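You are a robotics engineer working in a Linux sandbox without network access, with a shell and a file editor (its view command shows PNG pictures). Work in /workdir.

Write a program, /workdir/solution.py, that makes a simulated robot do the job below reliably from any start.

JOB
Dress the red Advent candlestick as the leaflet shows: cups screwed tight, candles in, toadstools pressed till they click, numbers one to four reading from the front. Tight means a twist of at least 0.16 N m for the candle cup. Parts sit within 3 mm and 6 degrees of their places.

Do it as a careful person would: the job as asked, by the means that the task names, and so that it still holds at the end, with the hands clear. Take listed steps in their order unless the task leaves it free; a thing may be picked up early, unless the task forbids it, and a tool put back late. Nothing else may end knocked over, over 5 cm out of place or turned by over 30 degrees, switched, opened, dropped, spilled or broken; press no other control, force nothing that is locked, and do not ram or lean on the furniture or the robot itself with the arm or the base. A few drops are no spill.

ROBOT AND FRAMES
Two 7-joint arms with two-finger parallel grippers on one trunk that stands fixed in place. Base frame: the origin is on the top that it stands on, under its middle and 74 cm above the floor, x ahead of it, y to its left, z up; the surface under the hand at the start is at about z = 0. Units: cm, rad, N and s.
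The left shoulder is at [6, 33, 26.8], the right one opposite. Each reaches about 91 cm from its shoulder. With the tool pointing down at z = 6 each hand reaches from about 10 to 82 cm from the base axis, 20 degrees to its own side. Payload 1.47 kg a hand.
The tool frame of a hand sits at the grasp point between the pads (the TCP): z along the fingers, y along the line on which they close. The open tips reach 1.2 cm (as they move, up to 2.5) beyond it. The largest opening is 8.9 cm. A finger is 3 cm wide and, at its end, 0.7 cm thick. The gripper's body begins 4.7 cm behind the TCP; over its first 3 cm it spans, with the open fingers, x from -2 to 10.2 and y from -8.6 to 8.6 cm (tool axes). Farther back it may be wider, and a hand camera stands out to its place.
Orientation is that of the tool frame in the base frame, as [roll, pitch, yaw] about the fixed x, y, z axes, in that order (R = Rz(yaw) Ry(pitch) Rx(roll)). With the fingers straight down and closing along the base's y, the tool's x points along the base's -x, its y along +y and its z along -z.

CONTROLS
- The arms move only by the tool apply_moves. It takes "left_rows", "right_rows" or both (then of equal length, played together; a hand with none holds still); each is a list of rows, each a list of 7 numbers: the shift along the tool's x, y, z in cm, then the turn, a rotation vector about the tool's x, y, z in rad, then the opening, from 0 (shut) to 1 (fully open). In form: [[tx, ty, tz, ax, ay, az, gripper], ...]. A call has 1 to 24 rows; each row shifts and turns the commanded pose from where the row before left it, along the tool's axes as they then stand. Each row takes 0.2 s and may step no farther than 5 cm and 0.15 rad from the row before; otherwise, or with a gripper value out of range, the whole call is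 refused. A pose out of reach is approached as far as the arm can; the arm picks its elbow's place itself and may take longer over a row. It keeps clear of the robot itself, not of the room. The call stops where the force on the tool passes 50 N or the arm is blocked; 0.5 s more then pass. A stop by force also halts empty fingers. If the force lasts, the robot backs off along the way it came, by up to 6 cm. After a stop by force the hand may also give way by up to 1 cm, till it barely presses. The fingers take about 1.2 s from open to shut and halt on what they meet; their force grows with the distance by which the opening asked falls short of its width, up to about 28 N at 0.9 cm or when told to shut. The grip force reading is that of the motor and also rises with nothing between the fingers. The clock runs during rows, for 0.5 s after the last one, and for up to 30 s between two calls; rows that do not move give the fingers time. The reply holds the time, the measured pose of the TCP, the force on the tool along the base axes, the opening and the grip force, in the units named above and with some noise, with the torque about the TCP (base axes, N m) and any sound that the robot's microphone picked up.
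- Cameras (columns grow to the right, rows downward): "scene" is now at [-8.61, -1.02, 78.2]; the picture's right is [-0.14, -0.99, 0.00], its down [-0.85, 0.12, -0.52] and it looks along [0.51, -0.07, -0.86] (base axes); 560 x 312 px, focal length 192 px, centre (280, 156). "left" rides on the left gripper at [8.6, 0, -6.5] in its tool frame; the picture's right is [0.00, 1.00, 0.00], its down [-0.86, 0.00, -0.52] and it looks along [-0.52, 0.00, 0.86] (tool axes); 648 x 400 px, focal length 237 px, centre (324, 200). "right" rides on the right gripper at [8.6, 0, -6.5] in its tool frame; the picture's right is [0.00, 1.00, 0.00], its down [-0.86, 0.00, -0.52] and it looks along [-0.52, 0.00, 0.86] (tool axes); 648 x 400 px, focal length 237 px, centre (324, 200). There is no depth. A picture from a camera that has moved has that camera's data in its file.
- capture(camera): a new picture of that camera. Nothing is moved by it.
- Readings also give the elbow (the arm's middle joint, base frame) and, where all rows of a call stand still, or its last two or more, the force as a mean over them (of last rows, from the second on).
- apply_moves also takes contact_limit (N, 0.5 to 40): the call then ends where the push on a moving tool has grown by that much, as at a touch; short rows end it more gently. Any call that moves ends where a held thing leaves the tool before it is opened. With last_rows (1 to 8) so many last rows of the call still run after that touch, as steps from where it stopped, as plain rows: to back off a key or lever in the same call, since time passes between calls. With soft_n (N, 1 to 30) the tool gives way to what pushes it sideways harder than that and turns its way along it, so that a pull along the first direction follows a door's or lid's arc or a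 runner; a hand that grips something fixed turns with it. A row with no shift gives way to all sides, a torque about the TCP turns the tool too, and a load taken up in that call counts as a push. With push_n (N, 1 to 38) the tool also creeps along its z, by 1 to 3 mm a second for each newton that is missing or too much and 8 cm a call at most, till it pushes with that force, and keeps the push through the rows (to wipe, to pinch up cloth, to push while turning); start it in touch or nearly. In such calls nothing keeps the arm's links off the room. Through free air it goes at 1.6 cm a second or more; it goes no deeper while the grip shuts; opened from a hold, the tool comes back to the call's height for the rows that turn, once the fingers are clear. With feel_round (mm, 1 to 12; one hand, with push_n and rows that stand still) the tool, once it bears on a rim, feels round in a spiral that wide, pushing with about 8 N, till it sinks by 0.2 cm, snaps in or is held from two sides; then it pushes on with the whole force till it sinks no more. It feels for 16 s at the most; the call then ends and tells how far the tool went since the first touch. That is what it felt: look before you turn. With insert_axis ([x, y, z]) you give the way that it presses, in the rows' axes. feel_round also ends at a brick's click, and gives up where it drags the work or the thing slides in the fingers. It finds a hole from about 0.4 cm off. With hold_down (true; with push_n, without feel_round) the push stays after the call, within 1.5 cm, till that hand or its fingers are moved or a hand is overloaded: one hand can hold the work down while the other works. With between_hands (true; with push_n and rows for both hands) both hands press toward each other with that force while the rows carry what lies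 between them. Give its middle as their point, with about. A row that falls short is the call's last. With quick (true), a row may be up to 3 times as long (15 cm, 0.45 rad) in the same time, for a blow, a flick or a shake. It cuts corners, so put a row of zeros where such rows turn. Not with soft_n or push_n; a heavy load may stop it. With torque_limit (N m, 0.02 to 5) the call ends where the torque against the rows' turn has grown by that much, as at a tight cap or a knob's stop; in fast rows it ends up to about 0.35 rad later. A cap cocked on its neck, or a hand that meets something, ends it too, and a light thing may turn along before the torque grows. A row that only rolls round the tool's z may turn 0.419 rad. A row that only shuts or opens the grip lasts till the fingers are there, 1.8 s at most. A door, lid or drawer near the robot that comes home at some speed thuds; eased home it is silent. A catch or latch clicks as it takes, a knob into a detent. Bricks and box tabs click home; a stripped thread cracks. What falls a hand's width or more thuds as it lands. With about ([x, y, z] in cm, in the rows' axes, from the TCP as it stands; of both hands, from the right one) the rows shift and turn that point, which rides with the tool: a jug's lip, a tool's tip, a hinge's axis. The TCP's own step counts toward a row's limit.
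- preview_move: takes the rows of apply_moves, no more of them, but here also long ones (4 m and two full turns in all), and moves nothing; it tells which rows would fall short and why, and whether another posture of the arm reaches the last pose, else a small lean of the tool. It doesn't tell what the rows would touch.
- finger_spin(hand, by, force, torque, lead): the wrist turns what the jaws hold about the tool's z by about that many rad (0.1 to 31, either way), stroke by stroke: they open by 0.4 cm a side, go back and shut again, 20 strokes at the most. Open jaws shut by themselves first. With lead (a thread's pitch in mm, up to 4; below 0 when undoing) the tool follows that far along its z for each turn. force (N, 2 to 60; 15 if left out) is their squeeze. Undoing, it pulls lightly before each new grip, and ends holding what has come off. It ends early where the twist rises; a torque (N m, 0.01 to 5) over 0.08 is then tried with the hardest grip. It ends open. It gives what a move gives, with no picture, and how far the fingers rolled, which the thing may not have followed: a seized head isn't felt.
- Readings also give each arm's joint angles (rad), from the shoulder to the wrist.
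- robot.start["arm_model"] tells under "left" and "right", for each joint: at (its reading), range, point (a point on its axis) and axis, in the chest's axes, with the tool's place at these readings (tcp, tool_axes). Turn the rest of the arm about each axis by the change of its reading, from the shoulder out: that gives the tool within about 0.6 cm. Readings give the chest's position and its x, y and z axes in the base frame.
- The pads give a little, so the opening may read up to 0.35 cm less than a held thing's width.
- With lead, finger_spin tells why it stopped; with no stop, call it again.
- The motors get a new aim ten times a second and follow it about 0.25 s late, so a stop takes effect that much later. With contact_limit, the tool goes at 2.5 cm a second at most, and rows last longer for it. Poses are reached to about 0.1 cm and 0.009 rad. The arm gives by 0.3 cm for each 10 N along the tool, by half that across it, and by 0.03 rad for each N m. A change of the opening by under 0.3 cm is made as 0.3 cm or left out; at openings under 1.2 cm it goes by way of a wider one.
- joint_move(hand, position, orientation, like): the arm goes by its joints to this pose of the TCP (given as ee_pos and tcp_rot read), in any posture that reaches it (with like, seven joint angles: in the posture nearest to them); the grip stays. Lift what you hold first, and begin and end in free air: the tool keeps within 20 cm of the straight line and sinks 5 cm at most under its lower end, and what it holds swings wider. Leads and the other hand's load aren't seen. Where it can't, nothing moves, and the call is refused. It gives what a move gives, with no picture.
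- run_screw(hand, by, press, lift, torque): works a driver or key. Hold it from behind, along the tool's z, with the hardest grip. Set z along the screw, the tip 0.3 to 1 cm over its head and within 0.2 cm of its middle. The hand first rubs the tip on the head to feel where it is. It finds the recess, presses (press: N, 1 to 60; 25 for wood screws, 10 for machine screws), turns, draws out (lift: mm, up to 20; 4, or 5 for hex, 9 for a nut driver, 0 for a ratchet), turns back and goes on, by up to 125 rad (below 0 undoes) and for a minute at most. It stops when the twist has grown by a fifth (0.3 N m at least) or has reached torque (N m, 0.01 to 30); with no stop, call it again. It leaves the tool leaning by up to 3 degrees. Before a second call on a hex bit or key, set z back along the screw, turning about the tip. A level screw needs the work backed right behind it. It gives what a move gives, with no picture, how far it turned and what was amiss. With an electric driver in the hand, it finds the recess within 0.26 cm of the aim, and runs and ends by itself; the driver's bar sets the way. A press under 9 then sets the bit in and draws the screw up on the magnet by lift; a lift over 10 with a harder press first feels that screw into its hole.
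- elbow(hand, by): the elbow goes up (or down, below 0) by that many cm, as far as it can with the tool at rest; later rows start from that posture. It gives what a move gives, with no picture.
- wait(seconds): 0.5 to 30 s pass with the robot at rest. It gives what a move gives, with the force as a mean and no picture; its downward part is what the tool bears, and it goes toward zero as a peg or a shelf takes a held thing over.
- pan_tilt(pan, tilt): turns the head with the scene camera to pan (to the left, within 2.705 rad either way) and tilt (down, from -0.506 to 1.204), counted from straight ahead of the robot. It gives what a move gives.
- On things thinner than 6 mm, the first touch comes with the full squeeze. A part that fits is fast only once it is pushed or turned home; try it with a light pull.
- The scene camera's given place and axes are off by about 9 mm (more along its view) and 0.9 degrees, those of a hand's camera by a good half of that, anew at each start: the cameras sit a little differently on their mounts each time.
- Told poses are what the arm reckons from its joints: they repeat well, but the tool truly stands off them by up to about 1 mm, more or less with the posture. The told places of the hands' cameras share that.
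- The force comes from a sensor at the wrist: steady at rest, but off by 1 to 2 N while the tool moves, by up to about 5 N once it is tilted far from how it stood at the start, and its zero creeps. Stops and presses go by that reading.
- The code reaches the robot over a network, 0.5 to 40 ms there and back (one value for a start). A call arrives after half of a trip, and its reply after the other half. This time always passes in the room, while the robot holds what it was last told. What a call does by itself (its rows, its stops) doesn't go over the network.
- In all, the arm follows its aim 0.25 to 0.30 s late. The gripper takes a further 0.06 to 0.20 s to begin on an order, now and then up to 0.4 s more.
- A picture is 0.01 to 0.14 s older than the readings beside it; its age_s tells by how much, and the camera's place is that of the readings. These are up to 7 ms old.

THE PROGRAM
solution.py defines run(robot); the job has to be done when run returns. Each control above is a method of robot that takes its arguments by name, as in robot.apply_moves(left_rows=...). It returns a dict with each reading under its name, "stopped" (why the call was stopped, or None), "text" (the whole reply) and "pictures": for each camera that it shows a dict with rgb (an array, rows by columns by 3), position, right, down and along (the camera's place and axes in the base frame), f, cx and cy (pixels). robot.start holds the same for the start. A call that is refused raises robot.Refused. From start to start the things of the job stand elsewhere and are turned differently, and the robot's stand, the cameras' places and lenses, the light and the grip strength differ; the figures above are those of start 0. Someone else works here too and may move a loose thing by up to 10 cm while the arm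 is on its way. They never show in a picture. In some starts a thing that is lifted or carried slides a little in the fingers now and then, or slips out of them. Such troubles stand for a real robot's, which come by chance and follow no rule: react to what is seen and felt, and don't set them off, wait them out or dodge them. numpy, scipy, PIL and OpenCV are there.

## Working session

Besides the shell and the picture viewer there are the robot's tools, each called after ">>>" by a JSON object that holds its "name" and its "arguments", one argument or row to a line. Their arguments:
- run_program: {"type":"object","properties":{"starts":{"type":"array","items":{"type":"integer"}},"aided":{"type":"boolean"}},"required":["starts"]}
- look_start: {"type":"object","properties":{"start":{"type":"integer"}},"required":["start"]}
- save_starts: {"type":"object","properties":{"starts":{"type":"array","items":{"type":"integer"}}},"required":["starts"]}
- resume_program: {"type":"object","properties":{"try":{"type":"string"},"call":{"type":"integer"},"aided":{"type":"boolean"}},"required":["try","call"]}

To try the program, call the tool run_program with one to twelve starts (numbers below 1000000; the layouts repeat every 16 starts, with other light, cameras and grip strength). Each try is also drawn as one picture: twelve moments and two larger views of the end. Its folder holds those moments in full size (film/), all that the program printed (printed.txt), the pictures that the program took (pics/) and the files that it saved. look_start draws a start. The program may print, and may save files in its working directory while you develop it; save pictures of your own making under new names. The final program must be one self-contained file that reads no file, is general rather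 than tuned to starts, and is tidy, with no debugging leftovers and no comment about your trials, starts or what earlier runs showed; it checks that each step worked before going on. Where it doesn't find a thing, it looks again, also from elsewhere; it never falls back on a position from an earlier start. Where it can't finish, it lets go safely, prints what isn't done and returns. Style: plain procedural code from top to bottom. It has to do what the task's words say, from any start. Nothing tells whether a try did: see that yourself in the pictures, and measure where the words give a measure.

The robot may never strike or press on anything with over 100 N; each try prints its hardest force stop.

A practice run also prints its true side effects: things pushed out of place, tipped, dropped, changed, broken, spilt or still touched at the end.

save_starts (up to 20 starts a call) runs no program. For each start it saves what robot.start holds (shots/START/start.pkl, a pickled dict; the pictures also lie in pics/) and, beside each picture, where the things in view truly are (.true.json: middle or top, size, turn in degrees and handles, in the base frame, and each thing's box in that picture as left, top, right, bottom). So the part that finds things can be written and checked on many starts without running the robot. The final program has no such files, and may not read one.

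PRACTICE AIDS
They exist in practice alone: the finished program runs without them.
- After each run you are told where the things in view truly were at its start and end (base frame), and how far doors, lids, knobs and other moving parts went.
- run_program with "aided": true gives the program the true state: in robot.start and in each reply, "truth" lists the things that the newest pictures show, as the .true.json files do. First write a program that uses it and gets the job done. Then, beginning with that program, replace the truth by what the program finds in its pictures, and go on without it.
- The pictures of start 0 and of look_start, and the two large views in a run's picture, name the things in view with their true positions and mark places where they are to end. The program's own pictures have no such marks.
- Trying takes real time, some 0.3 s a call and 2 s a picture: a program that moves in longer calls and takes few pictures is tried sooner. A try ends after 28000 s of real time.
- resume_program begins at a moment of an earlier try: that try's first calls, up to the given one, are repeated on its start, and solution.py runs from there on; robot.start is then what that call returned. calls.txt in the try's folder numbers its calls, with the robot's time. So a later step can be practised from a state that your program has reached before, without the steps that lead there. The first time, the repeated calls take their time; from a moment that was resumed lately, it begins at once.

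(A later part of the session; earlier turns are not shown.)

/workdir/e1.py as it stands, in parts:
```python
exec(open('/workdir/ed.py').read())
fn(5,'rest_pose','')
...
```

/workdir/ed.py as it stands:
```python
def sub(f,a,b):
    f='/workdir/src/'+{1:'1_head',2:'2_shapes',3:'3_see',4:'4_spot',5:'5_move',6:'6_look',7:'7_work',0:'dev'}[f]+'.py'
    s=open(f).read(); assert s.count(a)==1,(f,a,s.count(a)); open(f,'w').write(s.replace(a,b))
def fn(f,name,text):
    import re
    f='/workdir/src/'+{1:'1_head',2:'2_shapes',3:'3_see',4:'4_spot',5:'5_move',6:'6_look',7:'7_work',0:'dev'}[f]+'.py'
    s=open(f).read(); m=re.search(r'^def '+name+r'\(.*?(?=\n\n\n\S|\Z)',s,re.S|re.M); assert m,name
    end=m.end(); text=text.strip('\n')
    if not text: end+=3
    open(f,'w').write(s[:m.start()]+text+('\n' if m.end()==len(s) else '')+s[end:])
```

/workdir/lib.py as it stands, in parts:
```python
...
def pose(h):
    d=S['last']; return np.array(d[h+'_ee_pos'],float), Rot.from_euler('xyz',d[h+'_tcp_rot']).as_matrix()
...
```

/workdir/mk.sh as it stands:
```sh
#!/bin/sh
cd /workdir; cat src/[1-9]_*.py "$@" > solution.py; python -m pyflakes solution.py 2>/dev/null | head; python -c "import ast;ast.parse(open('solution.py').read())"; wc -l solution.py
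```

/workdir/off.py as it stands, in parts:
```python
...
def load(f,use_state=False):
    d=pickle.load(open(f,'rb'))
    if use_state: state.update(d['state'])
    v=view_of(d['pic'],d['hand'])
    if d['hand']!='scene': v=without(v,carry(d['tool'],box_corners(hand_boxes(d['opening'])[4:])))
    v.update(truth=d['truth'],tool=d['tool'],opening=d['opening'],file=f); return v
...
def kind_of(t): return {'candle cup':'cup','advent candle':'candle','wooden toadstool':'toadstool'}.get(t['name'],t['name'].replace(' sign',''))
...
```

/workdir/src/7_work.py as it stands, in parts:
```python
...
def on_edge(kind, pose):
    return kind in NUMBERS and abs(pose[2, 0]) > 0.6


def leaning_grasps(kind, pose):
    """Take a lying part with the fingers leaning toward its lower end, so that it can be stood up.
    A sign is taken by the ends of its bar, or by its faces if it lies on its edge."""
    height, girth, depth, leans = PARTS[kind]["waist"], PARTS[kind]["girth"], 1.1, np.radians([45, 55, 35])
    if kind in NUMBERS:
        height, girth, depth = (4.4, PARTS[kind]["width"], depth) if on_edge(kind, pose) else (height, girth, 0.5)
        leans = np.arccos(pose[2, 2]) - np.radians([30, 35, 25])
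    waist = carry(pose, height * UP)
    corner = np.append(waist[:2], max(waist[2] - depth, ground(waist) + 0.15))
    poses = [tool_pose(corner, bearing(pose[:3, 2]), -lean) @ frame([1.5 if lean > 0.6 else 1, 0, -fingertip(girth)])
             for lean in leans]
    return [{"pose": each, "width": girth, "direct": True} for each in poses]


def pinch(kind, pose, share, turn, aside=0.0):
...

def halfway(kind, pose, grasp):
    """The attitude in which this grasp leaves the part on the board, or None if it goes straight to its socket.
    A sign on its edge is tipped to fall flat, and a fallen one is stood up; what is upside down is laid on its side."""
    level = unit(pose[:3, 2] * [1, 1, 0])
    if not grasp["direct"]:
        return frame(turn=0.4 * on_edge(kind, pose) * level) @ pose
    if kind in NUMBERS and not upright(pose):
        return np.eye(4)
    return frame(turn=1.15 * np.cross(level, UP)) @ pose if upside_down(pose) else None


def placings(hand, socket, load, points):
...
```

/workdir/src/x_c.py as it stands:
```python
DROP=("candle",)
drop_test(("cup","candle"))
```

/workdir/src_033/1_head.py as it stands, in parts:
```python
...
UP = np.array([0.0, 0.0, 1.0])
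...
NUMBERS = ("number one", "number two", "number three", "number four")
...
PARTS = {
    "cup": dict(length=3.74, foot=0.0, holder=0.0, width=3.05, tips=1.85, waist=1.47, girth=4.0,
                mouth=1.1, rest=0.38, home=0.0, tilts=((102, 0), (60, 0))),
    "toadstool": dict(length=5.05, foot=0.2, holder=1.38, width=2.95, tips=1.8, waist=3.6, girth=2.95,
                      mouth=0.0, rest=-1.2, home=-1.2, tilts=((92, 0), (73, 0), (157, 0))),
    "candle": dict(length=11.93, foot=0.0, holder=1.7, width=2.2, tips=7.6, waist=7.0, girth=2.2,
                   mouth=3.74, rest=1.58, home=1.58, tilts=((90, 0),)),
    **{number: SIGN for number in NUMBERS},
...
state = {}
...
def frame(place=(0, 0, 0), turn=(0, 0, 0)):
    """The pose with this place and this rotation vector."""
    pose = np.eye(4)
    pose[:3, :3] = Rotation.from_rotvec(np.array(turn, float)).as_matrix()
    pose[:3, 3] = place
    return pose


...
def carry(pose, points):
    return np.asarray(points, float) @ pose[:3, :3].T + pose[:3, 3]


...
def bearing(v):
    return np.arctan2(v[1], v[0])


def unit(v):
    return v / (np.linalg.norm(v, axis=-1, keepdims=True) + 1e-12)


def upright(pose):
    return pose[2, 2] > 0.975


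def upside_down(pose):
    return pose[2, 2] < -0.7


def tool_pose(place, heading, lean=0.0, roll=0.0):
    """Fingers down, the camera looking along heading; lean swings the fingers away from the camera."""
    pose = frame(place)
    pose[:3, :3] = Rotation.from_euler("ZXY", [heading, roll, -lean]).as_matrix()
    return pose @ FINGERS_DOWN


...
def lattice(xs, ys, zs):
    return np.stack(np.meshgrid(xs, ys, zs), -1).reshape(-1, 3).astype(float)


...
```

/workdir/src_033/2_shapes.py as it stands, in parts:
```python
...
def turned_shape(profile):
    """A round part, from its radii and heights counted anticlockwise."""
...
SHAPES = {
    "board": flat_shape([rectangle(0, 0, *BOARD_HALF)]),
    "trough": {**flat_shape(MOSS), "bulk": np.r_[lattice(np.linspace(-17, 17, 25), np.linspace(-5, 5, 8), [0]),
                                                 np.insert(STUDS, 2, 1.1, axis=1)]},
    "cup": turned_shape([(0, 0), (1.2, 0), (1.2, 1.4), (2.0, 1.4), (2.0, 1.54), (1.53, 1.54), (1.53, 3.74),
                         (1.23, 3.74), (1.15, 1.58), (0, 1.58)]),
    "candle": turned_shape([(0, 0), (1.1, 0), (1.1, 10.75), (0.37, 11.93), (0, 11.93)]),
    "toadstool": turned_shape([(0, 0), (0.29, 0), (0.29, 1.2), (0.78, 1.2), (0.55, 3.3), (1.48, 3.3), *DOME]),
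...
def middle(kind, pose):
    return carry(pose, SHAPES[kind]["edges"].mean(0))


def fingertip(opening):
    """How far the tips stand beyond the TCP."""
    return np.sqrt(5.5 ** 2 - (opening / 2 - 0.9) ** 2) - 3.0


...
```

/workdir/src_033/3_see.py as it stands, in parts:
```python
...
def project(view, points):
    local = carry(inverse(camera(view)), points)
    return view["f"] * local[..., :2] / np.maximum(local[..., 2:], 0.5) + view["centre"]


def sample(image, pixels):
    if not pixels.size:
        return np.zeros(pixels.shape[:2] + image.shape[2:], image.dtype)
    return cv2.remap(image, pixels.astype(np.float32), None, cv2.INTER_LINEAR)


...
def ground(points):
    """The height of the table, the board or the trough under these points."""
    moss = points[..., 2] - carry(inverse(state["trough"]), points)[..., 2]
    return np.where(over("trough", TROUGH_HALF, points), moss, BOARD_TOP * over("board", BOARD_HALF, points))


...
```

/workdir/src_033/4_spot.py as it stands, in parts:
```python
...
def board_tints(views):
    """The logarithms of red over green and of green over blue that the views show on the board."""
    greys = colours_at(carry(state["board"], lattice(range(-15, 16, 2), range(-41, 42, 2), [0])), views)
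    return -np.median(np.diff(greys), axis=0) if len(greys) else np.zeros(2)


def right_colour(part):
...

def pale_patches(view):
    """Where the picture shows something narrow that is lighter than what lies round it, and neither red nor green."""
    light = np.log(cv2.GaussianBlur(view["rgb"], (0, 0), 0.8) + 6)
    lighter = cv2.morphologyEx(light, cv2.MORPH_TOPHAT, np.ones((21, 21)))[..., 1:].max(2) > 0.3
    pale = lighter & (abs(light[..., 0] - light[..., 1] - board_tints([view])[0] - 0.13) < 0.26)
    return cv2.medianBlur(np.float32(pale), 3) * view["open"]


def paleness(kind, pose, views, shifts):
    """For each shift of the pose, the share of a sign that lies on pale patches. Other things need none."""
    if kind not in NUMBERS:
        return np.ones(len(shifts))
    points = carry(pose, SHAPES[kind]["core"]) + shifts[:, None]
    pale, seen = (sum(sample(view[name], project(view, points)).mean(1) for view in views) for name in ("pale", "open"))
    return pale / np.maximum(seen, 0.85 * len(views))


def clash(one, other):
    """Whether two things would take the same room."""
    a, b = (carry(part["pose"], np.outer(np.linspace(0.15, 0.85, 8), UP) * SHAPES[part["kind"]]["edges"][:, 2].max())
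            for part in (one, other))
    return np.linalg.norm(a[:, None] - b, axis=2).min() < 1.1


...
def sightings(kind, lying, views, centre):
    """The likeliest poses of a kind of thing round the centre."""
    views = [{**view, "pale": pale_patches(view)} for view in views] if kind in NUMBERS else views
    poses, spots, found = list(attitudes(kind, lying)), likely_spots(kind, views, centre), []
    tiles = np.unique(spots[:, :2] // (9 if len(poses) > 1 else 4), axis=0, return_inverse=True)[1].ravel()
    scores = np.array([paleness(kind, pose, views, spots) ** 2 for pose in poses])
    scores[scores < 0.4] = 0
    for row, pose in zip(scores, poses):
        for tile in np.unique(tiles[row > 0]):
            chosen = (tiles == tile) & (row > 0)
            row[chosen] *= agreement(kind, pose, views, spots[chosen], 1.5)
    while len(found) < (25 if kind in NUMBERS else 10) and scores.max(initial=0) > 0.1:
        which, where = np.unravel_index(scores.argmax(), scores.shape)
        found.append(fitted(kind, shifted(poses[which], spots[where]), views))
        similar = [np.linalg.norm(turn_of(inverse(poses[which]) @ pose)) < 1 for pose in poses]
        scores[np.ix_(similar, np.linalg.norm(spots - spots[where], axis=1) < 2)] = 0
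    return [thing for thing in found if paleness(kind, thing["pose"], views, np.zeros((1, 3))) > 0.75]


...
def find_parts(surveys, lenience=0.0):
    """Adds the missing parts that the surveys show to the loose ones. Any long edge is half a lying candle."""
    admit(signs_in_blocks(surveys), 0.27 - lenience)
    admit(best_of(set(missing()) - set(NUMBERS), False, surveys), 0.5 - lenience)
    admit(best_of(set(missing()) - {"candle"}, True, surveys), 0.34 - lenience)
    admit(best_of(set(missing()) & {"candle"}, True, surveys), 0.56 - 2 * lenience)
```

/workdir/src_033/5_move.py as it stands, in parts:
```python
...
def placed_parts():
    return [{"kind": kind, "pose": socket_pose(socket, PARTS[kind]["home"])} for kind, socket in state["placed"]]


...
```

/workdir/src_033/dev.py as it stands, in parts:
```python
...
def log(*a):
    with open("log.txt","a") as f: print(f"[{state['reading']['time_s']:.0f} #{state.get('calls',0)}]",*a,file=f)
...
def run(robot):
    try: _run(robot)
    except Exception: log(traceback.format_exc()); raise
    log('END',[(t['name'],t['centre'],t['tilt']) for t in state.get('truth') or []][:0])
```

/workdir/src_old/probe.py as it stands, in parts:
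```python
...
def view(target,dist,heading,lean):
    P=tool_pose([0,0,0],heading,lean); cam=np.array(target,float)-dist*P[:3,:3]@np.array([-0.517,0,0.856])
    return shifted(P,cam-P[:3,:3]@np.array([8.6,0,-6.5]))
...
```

View /workdir/v/a.png

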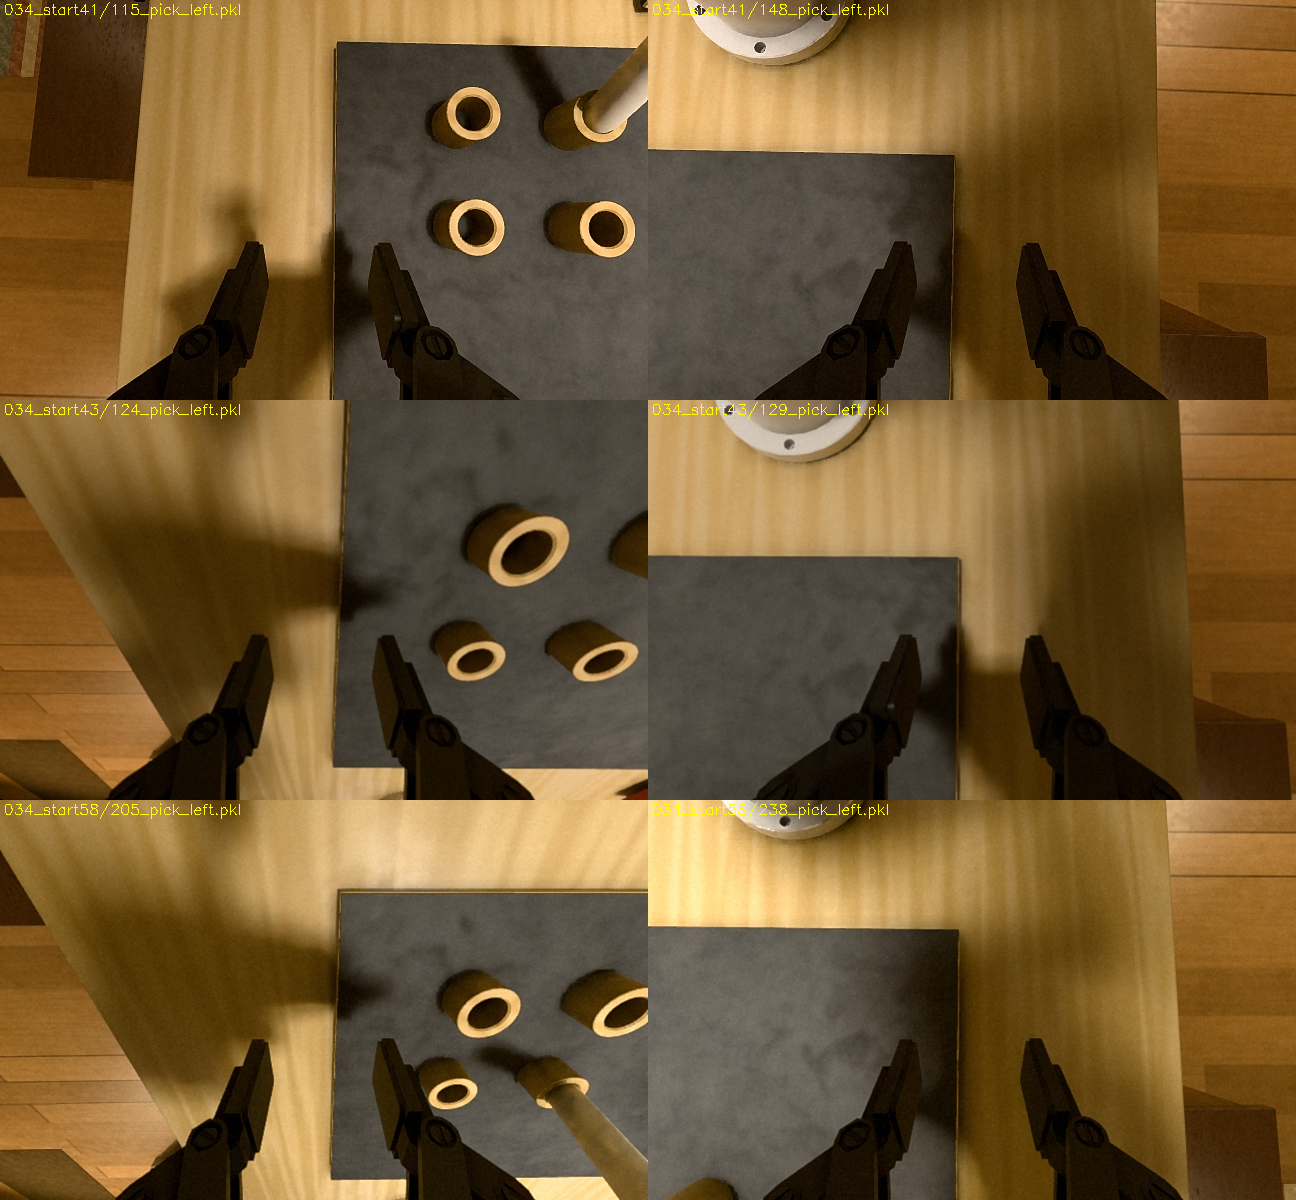

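```bash
cd /workdir && cat > t_c1.py <<'P'
exec(open('/workdir/off.py').read())
from multiprocessing import Pool
def groups(run):
    fs=sorted(glob.glob(f'/workdir/runs/{run}/*survey*.pkl'))[8:]; out=[]; cur=[]
    for f in fs:
        d=pickle.load(open(f,'rb')); p=d['pic']; pos=np.array(p['position']); al=np.array(p['along']); c=pos+al*(3-pos[2])/al[2]
        n=int(f.split('/')[-1][:3])
        if cur and (len(cur)==4 or n!=cur[-1][2]+1 or np.linalg.norm(c-cur[0][1])>8): out.append(cur); cur=[]
        cur.append((f,c,n))
    return [g for g in out+[cur] if len(g)>1]
def pale2(view,k):
    light = np.log(cv2.GaussianBlur(view["rgb"], (0, 0), 0.8) + 6)
    lighter = cv2.morphologyEx(light, cv2.MORPH_TOPHAT, np.ones((k, k)))[..., 1:].max(2) > 0.3
    pale = lighter & (abs(light[..., 0] - light[..., 1] - board_tints([view])[0] - 0.13) < 0.26)
    return cv2.medianBlur(np.float32(pale), 3) * view["open"]
def one(g):
    vs=[load(f,True) for f,_,_ in g]; c=np.mean([x[1] for x in g],0); c[2]=ground(c)
    T={tuple(np.round(t['centre'],0)):t for v in vs for t in v['truth'] or [] if kind_of(t)=='candle' and t['tilt']>10 and abs(np.array(t['centre'])-c)[:2].max()<22}.values()
    state['placed']=[p for p in state['placed'] if p[0]!='x']
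    t0=time.time(); S=sorted(sightings('candle',True,vs,c),key=lambda s:-s['match']); o=f"{g[0][0][14:30]} {time.time()-t0:.0f}s T={[(t['tilt'],int(np.linalg.norm((t['centre']-c)[:2]))) for t in T]}"
    P=[[pale2(v,k) for v in vs] for k in (21,31)]; nf=0
    for s in S:
        e=min([np.linalg.norm(carry(s['pose'],5.97*UP)-t['centre']) for t in T] or [99])
        if not right_colour(s) and e>2 or any(clash(s,x) for x in state['loose']+placed_parts()): continue
        pts=carry(s['pose'],lattice([0],[0],range(2,11)))[None]
        pl=[sum(sample(p,project(v,pts)).mean() for p,v in zip(Q,vs))/max(sum(sample(v['open'],project(v,pts)).mean() for v in vs),0.85*len(vs)) for Q in P]
        if e>2:
            nf+=1
            if nf>1 and pl[1]<0.6 or s['match']<0.26: continue
        o+=f" | {'OK' if e<2 else 'x'}{'' if right_colour(s) else '(col)'} t{np.degrees(np.arccos(s['pose'][2,2])):.0f} m{s['match']:.2f} p{pl[0]:.1f}/{pl[1]:.2f}"+(f" e{e:.1f}" if e<5 else '')
    return o
G=[g for r in sys.argv[2:] for g in groups(r)[::int(sys.argv[1])]]
with Pool(2) as P: print('\n'.join(P.map(one,G,1)))
P
python - <<'P'
exec(open('/workdir/ed.py').read())
sub(1,"home=1.58, tilts=((90, 0),)),","home=1.58, tilts=((90, 0), (26, 0))),")
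P
time timeout 570 python t_c1.py 1 034_start34 034_start35 034_start55
```

```text
034_start34/019_ 9s T=[] | x t89 m0.54 p0.1/0.26
034_start34/036_ 9s T=[] | x t90 m0.38 p0.1/0.43
034_start34/044_ 9s T=[] | x t92 m0.35 p0.7/0.78 | x t91 m0.33 p0.7/0.73 | x t89 m0.28 p0.6/0.77
034_start34/052_ 10s T=[(90, 13)] | OK t90 m0.90 p1.0/1.00 e0.0 | OK t90 m0.82 p1.0/1.00 e1.0 | OK t89 m0.71 p1.0/1.00 e0.2 | OK t88 m0.70 p1.0/1.00 e0.8 | x t90 m0.27 p0.2/0.31
034_start34/060_ 10s T=[(90, 10)] | OK t88 m0.60 p1.0/1.00 e0.2 | x t88 m0.47 p0.2/0.47 e2.2 | OK t91 m0.39 p0.8/0.91 e1.8
034_start34/064_ 8s T=[(90, 7)] | OK t89 m0.65 p1.0/1.00 e0.2 | OK t89 m0.48 p1.0/1.00 e0.4 | x t90 m0.43 p0.8/0.94 e2.6
034_start34/068_ 8s T=[] | x t90 m0.43 p0.0/0.11 | x t92 m0.30 p0.7/0.69 | x t92 m0.26 p0.7/0.79
034_start34/072_ 9s T=[] | x t91 m0.38 p0.3/0.28
034_start34/076_ 9s T=[(90, 7)] | x t88 m0.43 p0.4/0.44 e3.4 | OK t87 m0.34 p0.3/0.33 e1.6
034_start34/080_ 10s T=[] | x t90 m0.47 p0.0/0.19
034_start34/084_ 10s T=[] | x t90 m0.43 p0.0/0.24 | x t92 m0.33 p0.4/0.64
034_start34/088_ 10s T=[(90, 10)] | x t87 m0.51 p0.3/0.59 e2.5 | x t87 m0.44 p0.4/0.64 e4.9 | OK t91 m0.44 p1.0/1.00 e0.3
034_start34/093_ 6s T=[(90, 2)] | OK t90 m0.90 p0.9/0.93 e0.1 | OK t89 m0.75 p0.9/0.93 e0.3 | x t91 m0.35 p0.0/0.04
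034_start35/031_ 9s T=[] | x t91 m0.48 p0.0/0.00
034_start35/039_ 6s T=[] | x t92 m0.39 p0.3/0.46
034_start35/047_ 9s T=[(90, 14)] | OK t89 m0.70 p1.0/1.00 e0.1 | OK t88 m0.59 p1.0/1.00 e0.2 | x t89 m0.44 p0.0/0.03 | x t92 m0.28 p0.5/0.65
034_start35/055_ 7s T=[(90, 2)] | x t91 m0.43 p0.2/0.15
034_start35/059_ 8s T=[(90, 4)] | OK t91 m0.58 p1.0/1.00 e0.5 | OK t90 m0.48 p1.0/1.00 e0.5 | x t90 m0.44 p0.4/0.48
034_start35/064_ 8s T=[(90, 6)] | OK t90 m0.91 p1.0/1.00 e0.1 | OK t91 m0.80 p1.0/1.00 e0.9 | OK t91 m0.79 p1.0/1.00 e0.8 | OK t90 m0.69 p1.0/1.00 e1.2 | OK t91 m0.65 p1.0/1.00 e1.5 | x t91 m0.42 p0.2/0.45 e2.7 | x t90 m0.39 p0.5/0.71 e2.5 | x t88 m0.38 p0.6/0.74 e4.4 | x t90 m0.34 p0.6/0.65
034_start35/069_ 7s T=[(90, 2)] | OK t89 m0.91 p1.0/1.00 e0.1 | OK t90 m0.76 p1.0/1.00 e0.8 | x t90 m0.46 p0.2/0.17
034_start35/074_ 6s T=[(90, 2)] | OK t90 m0.90 p1.0/1.00 e0.2 | OK t90 m0.78 p1.0/1.00 e1.0 | x t88 m0.40 p0.1/0.18
034_start35/079_ 6s T=[(90, 2)] | OK t89 m0.91 p1.0/1.00 e0.1 | OK t91 m0.75 p1.0/1.00 e1.0 | OK t91 m0.65 p1.0/1.00 e0.7 | x t91 m0.39 p0.2/0.24
034_start35/084_ 6s T=[(90, 2)] | OK t90 m0.92 p1.0/1.00 e0.2 | OK t90 m0.76 p1.0/1.00 e0.6 | x t90 m0.44 p0.4/0.45 | x t89 m0.42 p0.5/0.60
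034_start35/089_ 7s T=[(90, 2)] | OK t90 m0.91 p1.0/1.00 e0.2 | OK t90 m0.75 p1.0/1.00 e0.9 | x t90 m0.46 p0.2/0.25
034_start55/025_ 10s T=[] | x t90 m0.49 p0.0/0.03
034_start55/036_ 11s T=[(90, 10)] | OK t90 m0.87 p1.0/1.00 e0.2 | OK t90 m0.74 p1.0/1.00 e0.2 | x t90 m0.43 p0.0/0.00 | x t89 m0.27 p0.5/0.63
034_start55/044_ 9s T=[(90, 14), (90, 11)] | OK t87 m0.75 p1.0/1.00 e0.3 | OK t89 m0.64 p1.0/1.00 e1.0 | x t90 m0.40 p0.0/0.03
034_start55/052_ 11s T=[(90, 1), (90, 21)] | x t91 m0.38 p0.5/0.59 | x t88 m0.27 p0.4/0.61
034_start55/056_ 8s T=[(90, 15)] | OK t87 m0.69 p0.7/1.00 e0.2 | OK t90 m0.57 p0.7/1.00 e0.8 | OK t89 m0.55 p0.6/1.00 e0.4 | x t89 m0.33 p0.0/0.16
034_start55/064_ 8s T=[(90, 2), (179, 17)] | OK t89 m0.92 p1.0/1.00 e0.1 | OK t90 m0.71 p1.0/1.00 e0.4 | x t90 m0.61 p0.9/0.94 e2.4
034_start55/069_ 7s T=[(90, 2), (179, 16)] | OK t89 m0.92 p1.0/1.00 e0.1 | OK t90 m0.76 p1.0/1.00 e0.7 | OK t90 m0.62 p1.0/1.00 e1.1 | x t86 m0.47 p0.3/0.39
real	2m13.491s
user	4m23.456s
sys	0m0.784s
```

```bash
cd /workdir && time timeout 570 python t_c1.py 2 034_start41 034_start58
```

```text
034_start41/031_ 8s T=[] | x t90 m0.39 p0.0/0.02
034_start41/043_ 9s T=[] | x t91 m0.46 p0.7/0.73
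034_start41/051_ 8s T=[] | x t89 m0.42 p0.0/0.03
034_start41/059_ 11s T=[] | x t90 m0.49 p0.0/0.00
034_start41/067_ 7s T=[(31, 6)] | x t89 m0.54 p0.3/0.57 | x t89 m0.38 p0.8/0.75 | x t90 m0.37 p0.7/0.71
034_start41/083_ 10s T=[] | x t91 m0.53 p0.0/0.00 | x t92 m0.28 p0.7/0.65
034_start41/091_ 9s T=[(31, 12)] | OK t26 m0.57 p0.8/1.00 e1.0 | OK t25 m0.52 p0.4/0.67 e1.5 | x t92 m0.41 p0.0/0.20 | x t91 m0.37 p0.7/0.67
034_start41/099_ 9s T=[] | x t89 m0.41 p0.5/0.67 | x t89 m0.41 p0.5/0.64 | x t89 m0.36 p0.5/0.70 | x t90 m0.35 p0.6/0.69
034_start41/107_ 8s T=[] | x t91 m0.41 p0.0/0.01
034_start41/116_ 8s T=[(31, 19)] | OK t28 m0.52 p0.4/0.45 e0.9 | x t89 m0.50 p0.0/0.42
034_start41/124_ 10s T=[(31, 12)] | OK t26 m0.59 p0.8/1.00 e0.7 | x t89 m0.40 p0.7/0.76 | x t90 m0.37 p0.7/0.72 | x t88 m0.35 p0.6/0.62 | x t92 m0.35 p0.7/0.78 | OK t26 m0.31 p0.4/0.54 e1.8
034_start41/132_ 9s T=[] | x t26 m0.39 p0.3/0.42 | x t91 m0.38 p0.6/0.76
034_start41/140_ 9s T=[] | x t91 m0.41 p0.0/0.03
034_start58/031_ 8s T=[(22, 4)] | x t88 m0.42 p0.0/0.00 | x t90 m0.35 p0.6/0.60 | x t91 m0.32 p0.6/0.79
034_start58/039_ 9s T=[(22, 4)] | x t94 m0.51 p0.4/0.42
034_start58/047_ 9s T=[] | x t88 m0.46 p0.2/0.26 | x t88 m0.40 p0.4/0.65
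034_start58/055_ 9s T=[] | x t89 m0.46 p0.0/0.34 | x t87 m0.32 p0.6/0.66
034_start58/063_ 8s T=[] | x t88 m0.50 p0.5/0.48 | x t90 m0.48 p0.6/0.63 | x t90 m0.48 p0.6/0.63 | x t89 m0.42 p0.6/0.62
034_start58/072_ 7s T=[] | x t88 m0.50 p0.5/0.55
034_start58/080_ 7s T=[] | x t86 m0.58 p0.0/0.18
034_start58/088_ 9s T=[(22, 19)] | x t27 m0.55 p0.4/0.46 e2.7 | x t91 m0.40 p0.7/0.74 | x t91 m0.40 p0.7/0.74
034_start58/099_ 8s T=[(22, 4)] | OK t23 m0.59 p0.6/0.69 e1.0 | x t89 m0.37 p0.0/0.00
034_start58/107_ 8s T=[(22, 4)] | x t89 m0.37 p0.0/0.00
034_start58/115_ 8s T=[] | x t87 m0.44 p0.2/0.28 | x t90 m0.37 p0.4/0.61 | x t89 m0.32 p0.4/0.80
034_start58/123_ 8s T=[] | x t89 m0.45 p0.2/0.23
034_start58/131_ 7s T=[] | x t89 m0.46 p0.5/0.62 | x t92 m0.46 p0.6/0.63 | x t89 m0.42 p0.5/0.61
034_start58/140_ 8s T=[] | x t88 m0.47 p0.5/0.53
034_start58/148_ 8s T=[] | x t86 m0.51 p0.0/0.18
034_start58/156_ 10s T=[(22, 19)] | OK t25 m0.46 p0.6/0.62 e1.0 | x t87 m0.45 p0.0/0.00 | x t89 m0.44 p0.6/0.65 | x t91 m0.43 p0.6/0.69 | x t91 m0.42 p0.7/0.70
034_start58/165_ 9s T=[(22, 4), (90, 21)] | x t89 m0.35 p0.0/0.03
034_start58/173_ 9s T=[(22, 4), (90, 21)] | x t92 m0.41 p0.5/0.56 e4.8
034_start58/181_ 9s T=[(90, 19)] | OK t90 m0.46 p0.4/0.86 e0.2 | x t90 m0.42 p0.3/0.66 e2.4 | x t89 m0.40 p0.5/0.71 | x t90 m0.29 p0.5/0.83
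034_start58/189_ 9s T=[] | x t89 m0.46 p0.0/0.38 | x t90 m0.44 p0.6/0.66
034_start58/198_ 9s T=[(22, 11), (90, 7)] | x t92 m0.46 p0.4/0.46 | x t91 m0.36 p0.5/0.63 e4.6
034_start58/210_ 8s T=[(90, 8)] | x t90 m0.46 p0.5/0.51
034_start58/218_ 8s T=[] | x t86 m0.55 p0.0/0.18
034_start58/226_ 10s T=[(21, 18), (90, 28)] | x t91 m0.47 p0.6/0.61 | OK t26 m0.45 p0.3/0.33 e1.2
034_start58/234_ 8s T=[(21, 17)] | x t92 m0.49 p0.0/0.00
034_start58/243_ 7s T=[(90, 8)] | x t90 m0.46 p0.4/0.39 | OK t93 m0.28 p0.3/0.48 e1.7
034_start58/251_ 8s T=[] | x t85 m0.52 p0.0/0.17
034_start58/259_ 10s T=[(21, 18), (90, 28)] | OK t24 m0.55 p0.6/0.65 e1.2 | x t22 m0.48 p0.3/0.36 e3.4
034_start58/267_ 10s T=[(21, 22)] | x t91 m0.38 p0.0/0.06
real	3m3.786s
user	6m1.835s
sys	0m1.045s
```

```bash
cd /workdir && python - <<'P'
exec(open('/workdir/ed.py').read())
sub(2,'''    "candle": turned_shape([(0, 0), (1.1, 0), (1.1, 10.75), (0.37, 11.93), (0, 11.93)]),''','''    "candle": {**turned_shape([(0, 0), (1.1, 0), (1.1, 10.75), (0.37, 11.93), (0, 11.93)]),
               "core": lattice([-0.5, 0.5], [0], range(3, 11))},''')
sub(4,'''def pale_patches(view):
    """Where the picture shows something narrow that is lighter than what lies round it, and neither red nor green."""''','''def pale_patches(view, width):
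    """Where the picture shows something within this width that is lighter than its ground and neither red nor green."""''')
sub(4,"np.ones((21, 21)))[..., 1:]","np.ones((width, width)))[..., 1:]")
fn(4,'paleness','''def paleness(kind, pose, views, shifts):
    """For each shift of the pose, the share of a fallen sign or candle that lies on pale patches. Others need none."""
    if "pale" not in views[0]:
        return np.ones(len(shifts))
    points = carry(pose, SHAPES[kind]["core"]) + shifts[:, None]
    pale, seen = (sum(sample(view[name], project(view, points)).mean(1) for view in views) for name in ("pale", "open"))
    return pale / np.maximum(seen, (0.85 if kind in NUMBERS else 0.6) * len(views))
''')
sub(4,'''    views = [{**view, "pale": pale_patches(view)} for view in views] if kind in NUMBERS else views
''','''    if lying and "core" in SHAPES[kind]:
        views = [{**view, "pale": pale_patches(view, 21 if kind in NUMBERS else 45)} for view in views]
''')
s=open('t_c1.py').read()
s=s.replace("for k in (21,31)]","for k in (45,)]").replace("lattice([0],[0],range(2,11))","SHAPES['candle']['core']").replace("0.85*len","0.6*len").replace("if nf>1 and pl[1]<0.6 or","if nf>1 and pl[0]<0.88 or nf>3 or").replace("p{pl[0]:.1f}/{pl[1]:.2f}","p{pl[0]:.2f}").replace("        if e>2:\n","        if e<2:\n            ok+=1\n            if ok>1: continue\n        if e>2:\n").replace("nf=0","nf=ok=0").replace("if e<5 else '')","if e<5 else str(np.round(middle('candle',s['pose']))))")
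open('t_c1.py','w').write(s)
P
time timeout 570 python t_c1.py 2 034_start41 034_start58 034_start34
```

```text
034_start41/031_ 4s T=[] | x t25 m0.36 p0.85[ 26. -19.   4.]
034_start41/043_ 4s T=[]
034_start41/051_ 3s T=[]
034_start41/059_ 4s T=[] | x t24 m0.28 p0.76[42. 38.  4.]
034_start41/067_ 3s T=[(31, 6)] | OK t30 m0.67 p0.80 e1.0 | x t89 m0.54 p0.94[22. 49.  1.] | x t91 m0.49 p0.90[28. 49.  1.] | x t90 m0.47 p0.90[25. 49.  1.]
034_start41/083_ 4s T=[]
034_start41/091_ 4s T=[(31, 12)] | OK t26 m0.57 p1.00 e1.0 | x t91 m0.45 p0.82[18. 15.  5.]
034_start41/099_ 6s T=[] | x t91 m0.44 p0.87[38.  4.  5.]
034_start41/107_ 4s T=[]
034_start41/116_ 4s T=[(31, 19)] | x t90 m0.47 p0.93[40. 49.  1.] | x t90 m0.45 p0.88[38. 49.  1.]
034_start41/124_ 4s T=[(31, 12)] | OK t30 m0.59 p0.99 e1.1 | x t89 m0.43 p0.87[16. 16.  5.]
034_start41/132_ 5s T=[] | x t91 m0.43 p0.82[38.  4.  5.]
034_start41/140_ 4s T=[] | x t89 m0.27 p0.76[ 12. -29.   1.]
034_start58/031_ 4s T=[(22, 4)] | OK t26 m0.59 p1.00 e0.9 | x t90 m0.38 p0.97[19. 43.  2.]
034_start58/039_ 4s T=[(22, 4)]
034_start58/047_ 4s T=[] | x t90 m0.36 p0.81[28.  5.  5.]
034_start58/055_ 3s T=[]
034_start58/063_ 3s T=[]
034_start58/072_ 3s T=[] | x t25 m0.31 p1.00[39. 27.  4.]
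034_start58/080_ 3s T=[]
034_start58/088_ 4s T=[(22, 19)] | OK t26 m0.45 p0.99 e1.2 | x t88 m0.42 p0.91[39. 17.  5.] | x t89 m0.38 p0.89[37. 16.  5.]
034_start58/099_ 4s T=[(22, 4)] | x t26 m0.38 p0.84[47. 29.  4.]
034_start58/107_ 4s T=[(22, 4)] | x t25 m0.38 p0.86[47. 29.  4.]
034_start58/115_ 4s T=[] | x t88 m0.43 p0.77[36. 13.  5.]
034_start58/123_ 4s T=[]
034_start58/131_ 4s T=[] | x t28 m0.30 p0.98[39. 27.  4.]
034_start58/140_ 4s T=[] | x t91 m0.41 p0.83[19. 26.  1.] | x t30 m0.27 p0.94[40. 27.  4.]
034_start58/148_ 3s T=[]
034_start58/156_ 4s T=[(22, 19)] | OK t25 m0.50 p1.00 e1.0 | x t89 m0.44 p0.83[39. 18.  5.]
034_start58/165_ 4s T=[(22, 4), (90, 21)] | OK t90 m0.58 p1.00 e0.4 | x t91 m0.45 p0.96 e2.0 | x t87 m0.35 p1.00 e2.2
034_start58/173_ 4s T=[(22, 4), (90, 21)] | OK t89 m0.53 p1.00 e0.2 | x t25 m0.39 p0.84[47. 29.  4.] | x t86 m0.37 p1.00 e2.0 | x t24 m0.29 p0.94[39. 17.  7.]
034_start58/181_ 4s T=[(90, 19)] | OK t89 m0.47 p0.92 e0.2 | x t90 m0.42 p1.00 e2.5
034_start58/189_ 4s T=[] | x t91 m0.27 p0.75[  5. -27.   1.]
034_start58/198_ 4s T=[(22, 11), (90, 7)] | OK t22 m0.63 p1.00 e0.9 | x t27 m0.31 p0.97 e2.2 | x t26 m0.28 p0.90 e2.2
034_start58/210_ 4s T=[(90, 8)] | OK t87 m0.47 p1.00 e0.2 | x t93 m0.39 p0.86 e2.8 | x t89 m0.30 p0.99 e3.0
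034_start58/218_ 3s T=[]
034_start58/226_ 4s T=[(21, 18), (90, 28)] | x t91 m0.47 p1.00 e2.3 | OK t27 m0.46 p1.00 e1.1 | x t25 m0.41 p0.91 e2.2
034_start58/234_ 4s T=[(21, 17)] | x t90 m0.38 p0.88[49. 47.  1.] | x t90 m0.35 p0.92[52. 47.  1.]
034_start58/243_ 4s T=[(90, 8)] | OK t86 m0.46 p1.00 e0.2 | x t87 m0.39 p0.97 e2.1 | x t90 m0.32 p1.00 e2.6
034_start58/251_ 3s T=[]
034_start58/259_ 4s T=[(21, 18), (90, 28)] | x t25 m0.57 p0.82 e2.2 | OK t92 m0.56 p1.00 e1.2
034_start58/267_ 4s T=[(21, 22)] | x t90 m0.42 p0.78[29. 47.  1.]
034_start34/019_ 4s T=[] | x t25 m0.36 p0.85[45. 38.  4.]
034_start34/044_ 4s T=[] | x t89 m0.34 p0.89[ 14. -10.   5.] | x t90 m0.33 p0.95[16. -1.  5.] | x t88 m0.32 p0.88[15. -8.  5.]
034_start34/060_ 5s T=[(90, 10)] | OK t89 m0.70 p1.00 e0.1 | x t89 m0.48 p0.95 e3.1 | x t88 m0.40 p0.91 e2.9 | x t90 m0.37 p0.89[ 21. -27.   2.]
034_start34/068_ 3s T=[] | x t89 m0.37 p0.77[29. 13.  2.] | x t92 m0.31 p0.94[20. 12.  5.]
034_start34/076_ 5s T=[(90, 7)] | OK t87 m0.68 p0.94 e0.2 | x t87 m0.43 p0.89 e3.3 | x t24 m0.29 p0.91[ 22. -11.   7.]
034_start34/084_ 5s T=[] | x t88 m0.43 p0.89[28. -1.  2.]
034_start34/093_ 3s T=[(90, 2)] | OK t90 m0.90 p0.97 e0.1 | x t91 m0.45 p0.93 e3.0
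real	1m42.826s
user	3m17.389s
sys	0m4.305s
```

```bash
cd /workdir && python - <<'P'
exec(open('/workdir/ed.py').read())
sub(4,'''& {"candle"}, True, surveys), 0.56 - 2 * lenience)''','''& {"candle"}, True, surveys), 0.53 - lenience)''')
sub(4,'''"""Where the picture shows something within this width that is lighter than its ground and neither red nor green."""''','''"""Where the picture shows something of at most this width, lighter than its ground and neither red nor green."""''')
fn(7,'leaning_grasps','''def leaning_grasps(kind, pose):
    """Take a lying part with the fingers leaning toward its lower end, so that it can be stood up.
    A sign is taken by the ends of its bar, or by its faces if it lies on its edge."""
    height, girth, depth, tilt = PARTS[kind]["waist"], PARTS[kind]["girth"], 1.1, np.arccos(pose[2, 2])
    leans = min(tilt, np.pi / 4) + np.radians([0, 10, -10])
    if kind in NUMBERS:
        height, girth, depth = (4.4, PARTS[kind]["width"], depth) if on_edge(kind, pose) else (height, girth, 0.5)
        leans = tilt - np.radians([30, 35, 25])
    waist = carry(pose, height * UP)
    corner = np.append(waist[:2], max(waist[2] - depth, ground(waist) + 0.15))
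    poses = [tool_pose(corner, bearing(pose[:3, 2]), -lean) @ frame([1.5 if lean > 0.6 else 1, 0, -fingertip(girth)])
             for lean in leans]
    return [{"pose": each, "width": girth, "direct": True} for each in poses]
''')
fn(7,'halfway','''def halfway(kind, pose, grasp):
    """The attitude in which this grasp leaves the part on the board, or None if it goes straight to its socket.
    A sign on its edge is tipped to fall flat, and a fallen one is stood up; what is upside down is laid on its side.
    A fallen candle is first laid in the open, where its ends can be told apart."""
    level = unit(pose[:3, 2] * [1, 1, 0])
    if not grasp["direct"] or kind == "candle" and pose[2, 2] < 0.5 and not state["laid_down"]:
        return frame(turn=0.4 * on_edge(kind, pose) * level) @ pose
    if kind in NUMBERS and not upright(pose):
        return np.eye(4)
    return frame(turn=1.15 * np.cross(level, UP)) @ pose if upside_down(pose) else None
''')
P
awk 'length>120' src/[1-7]_*.py; ./mk.sh src/dev.py src/x_drop.py src/x_c.py; grep -n "END" src/dev.py; sed -i "s/for t in state.get('truth') or \[\]\]\[:0\])/for t in state.get('truth') or [] if t['tilt']>6])/" src/dev.py; ./mk.sh src/dev.py src/x_drop.py src/x_c.py
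```

```text
1548 solution.py
65:    log('END',[(t['name'],t['centre'],t['tilt']) for t in state.get('truth') or []][:0])
1548 solution.py
```

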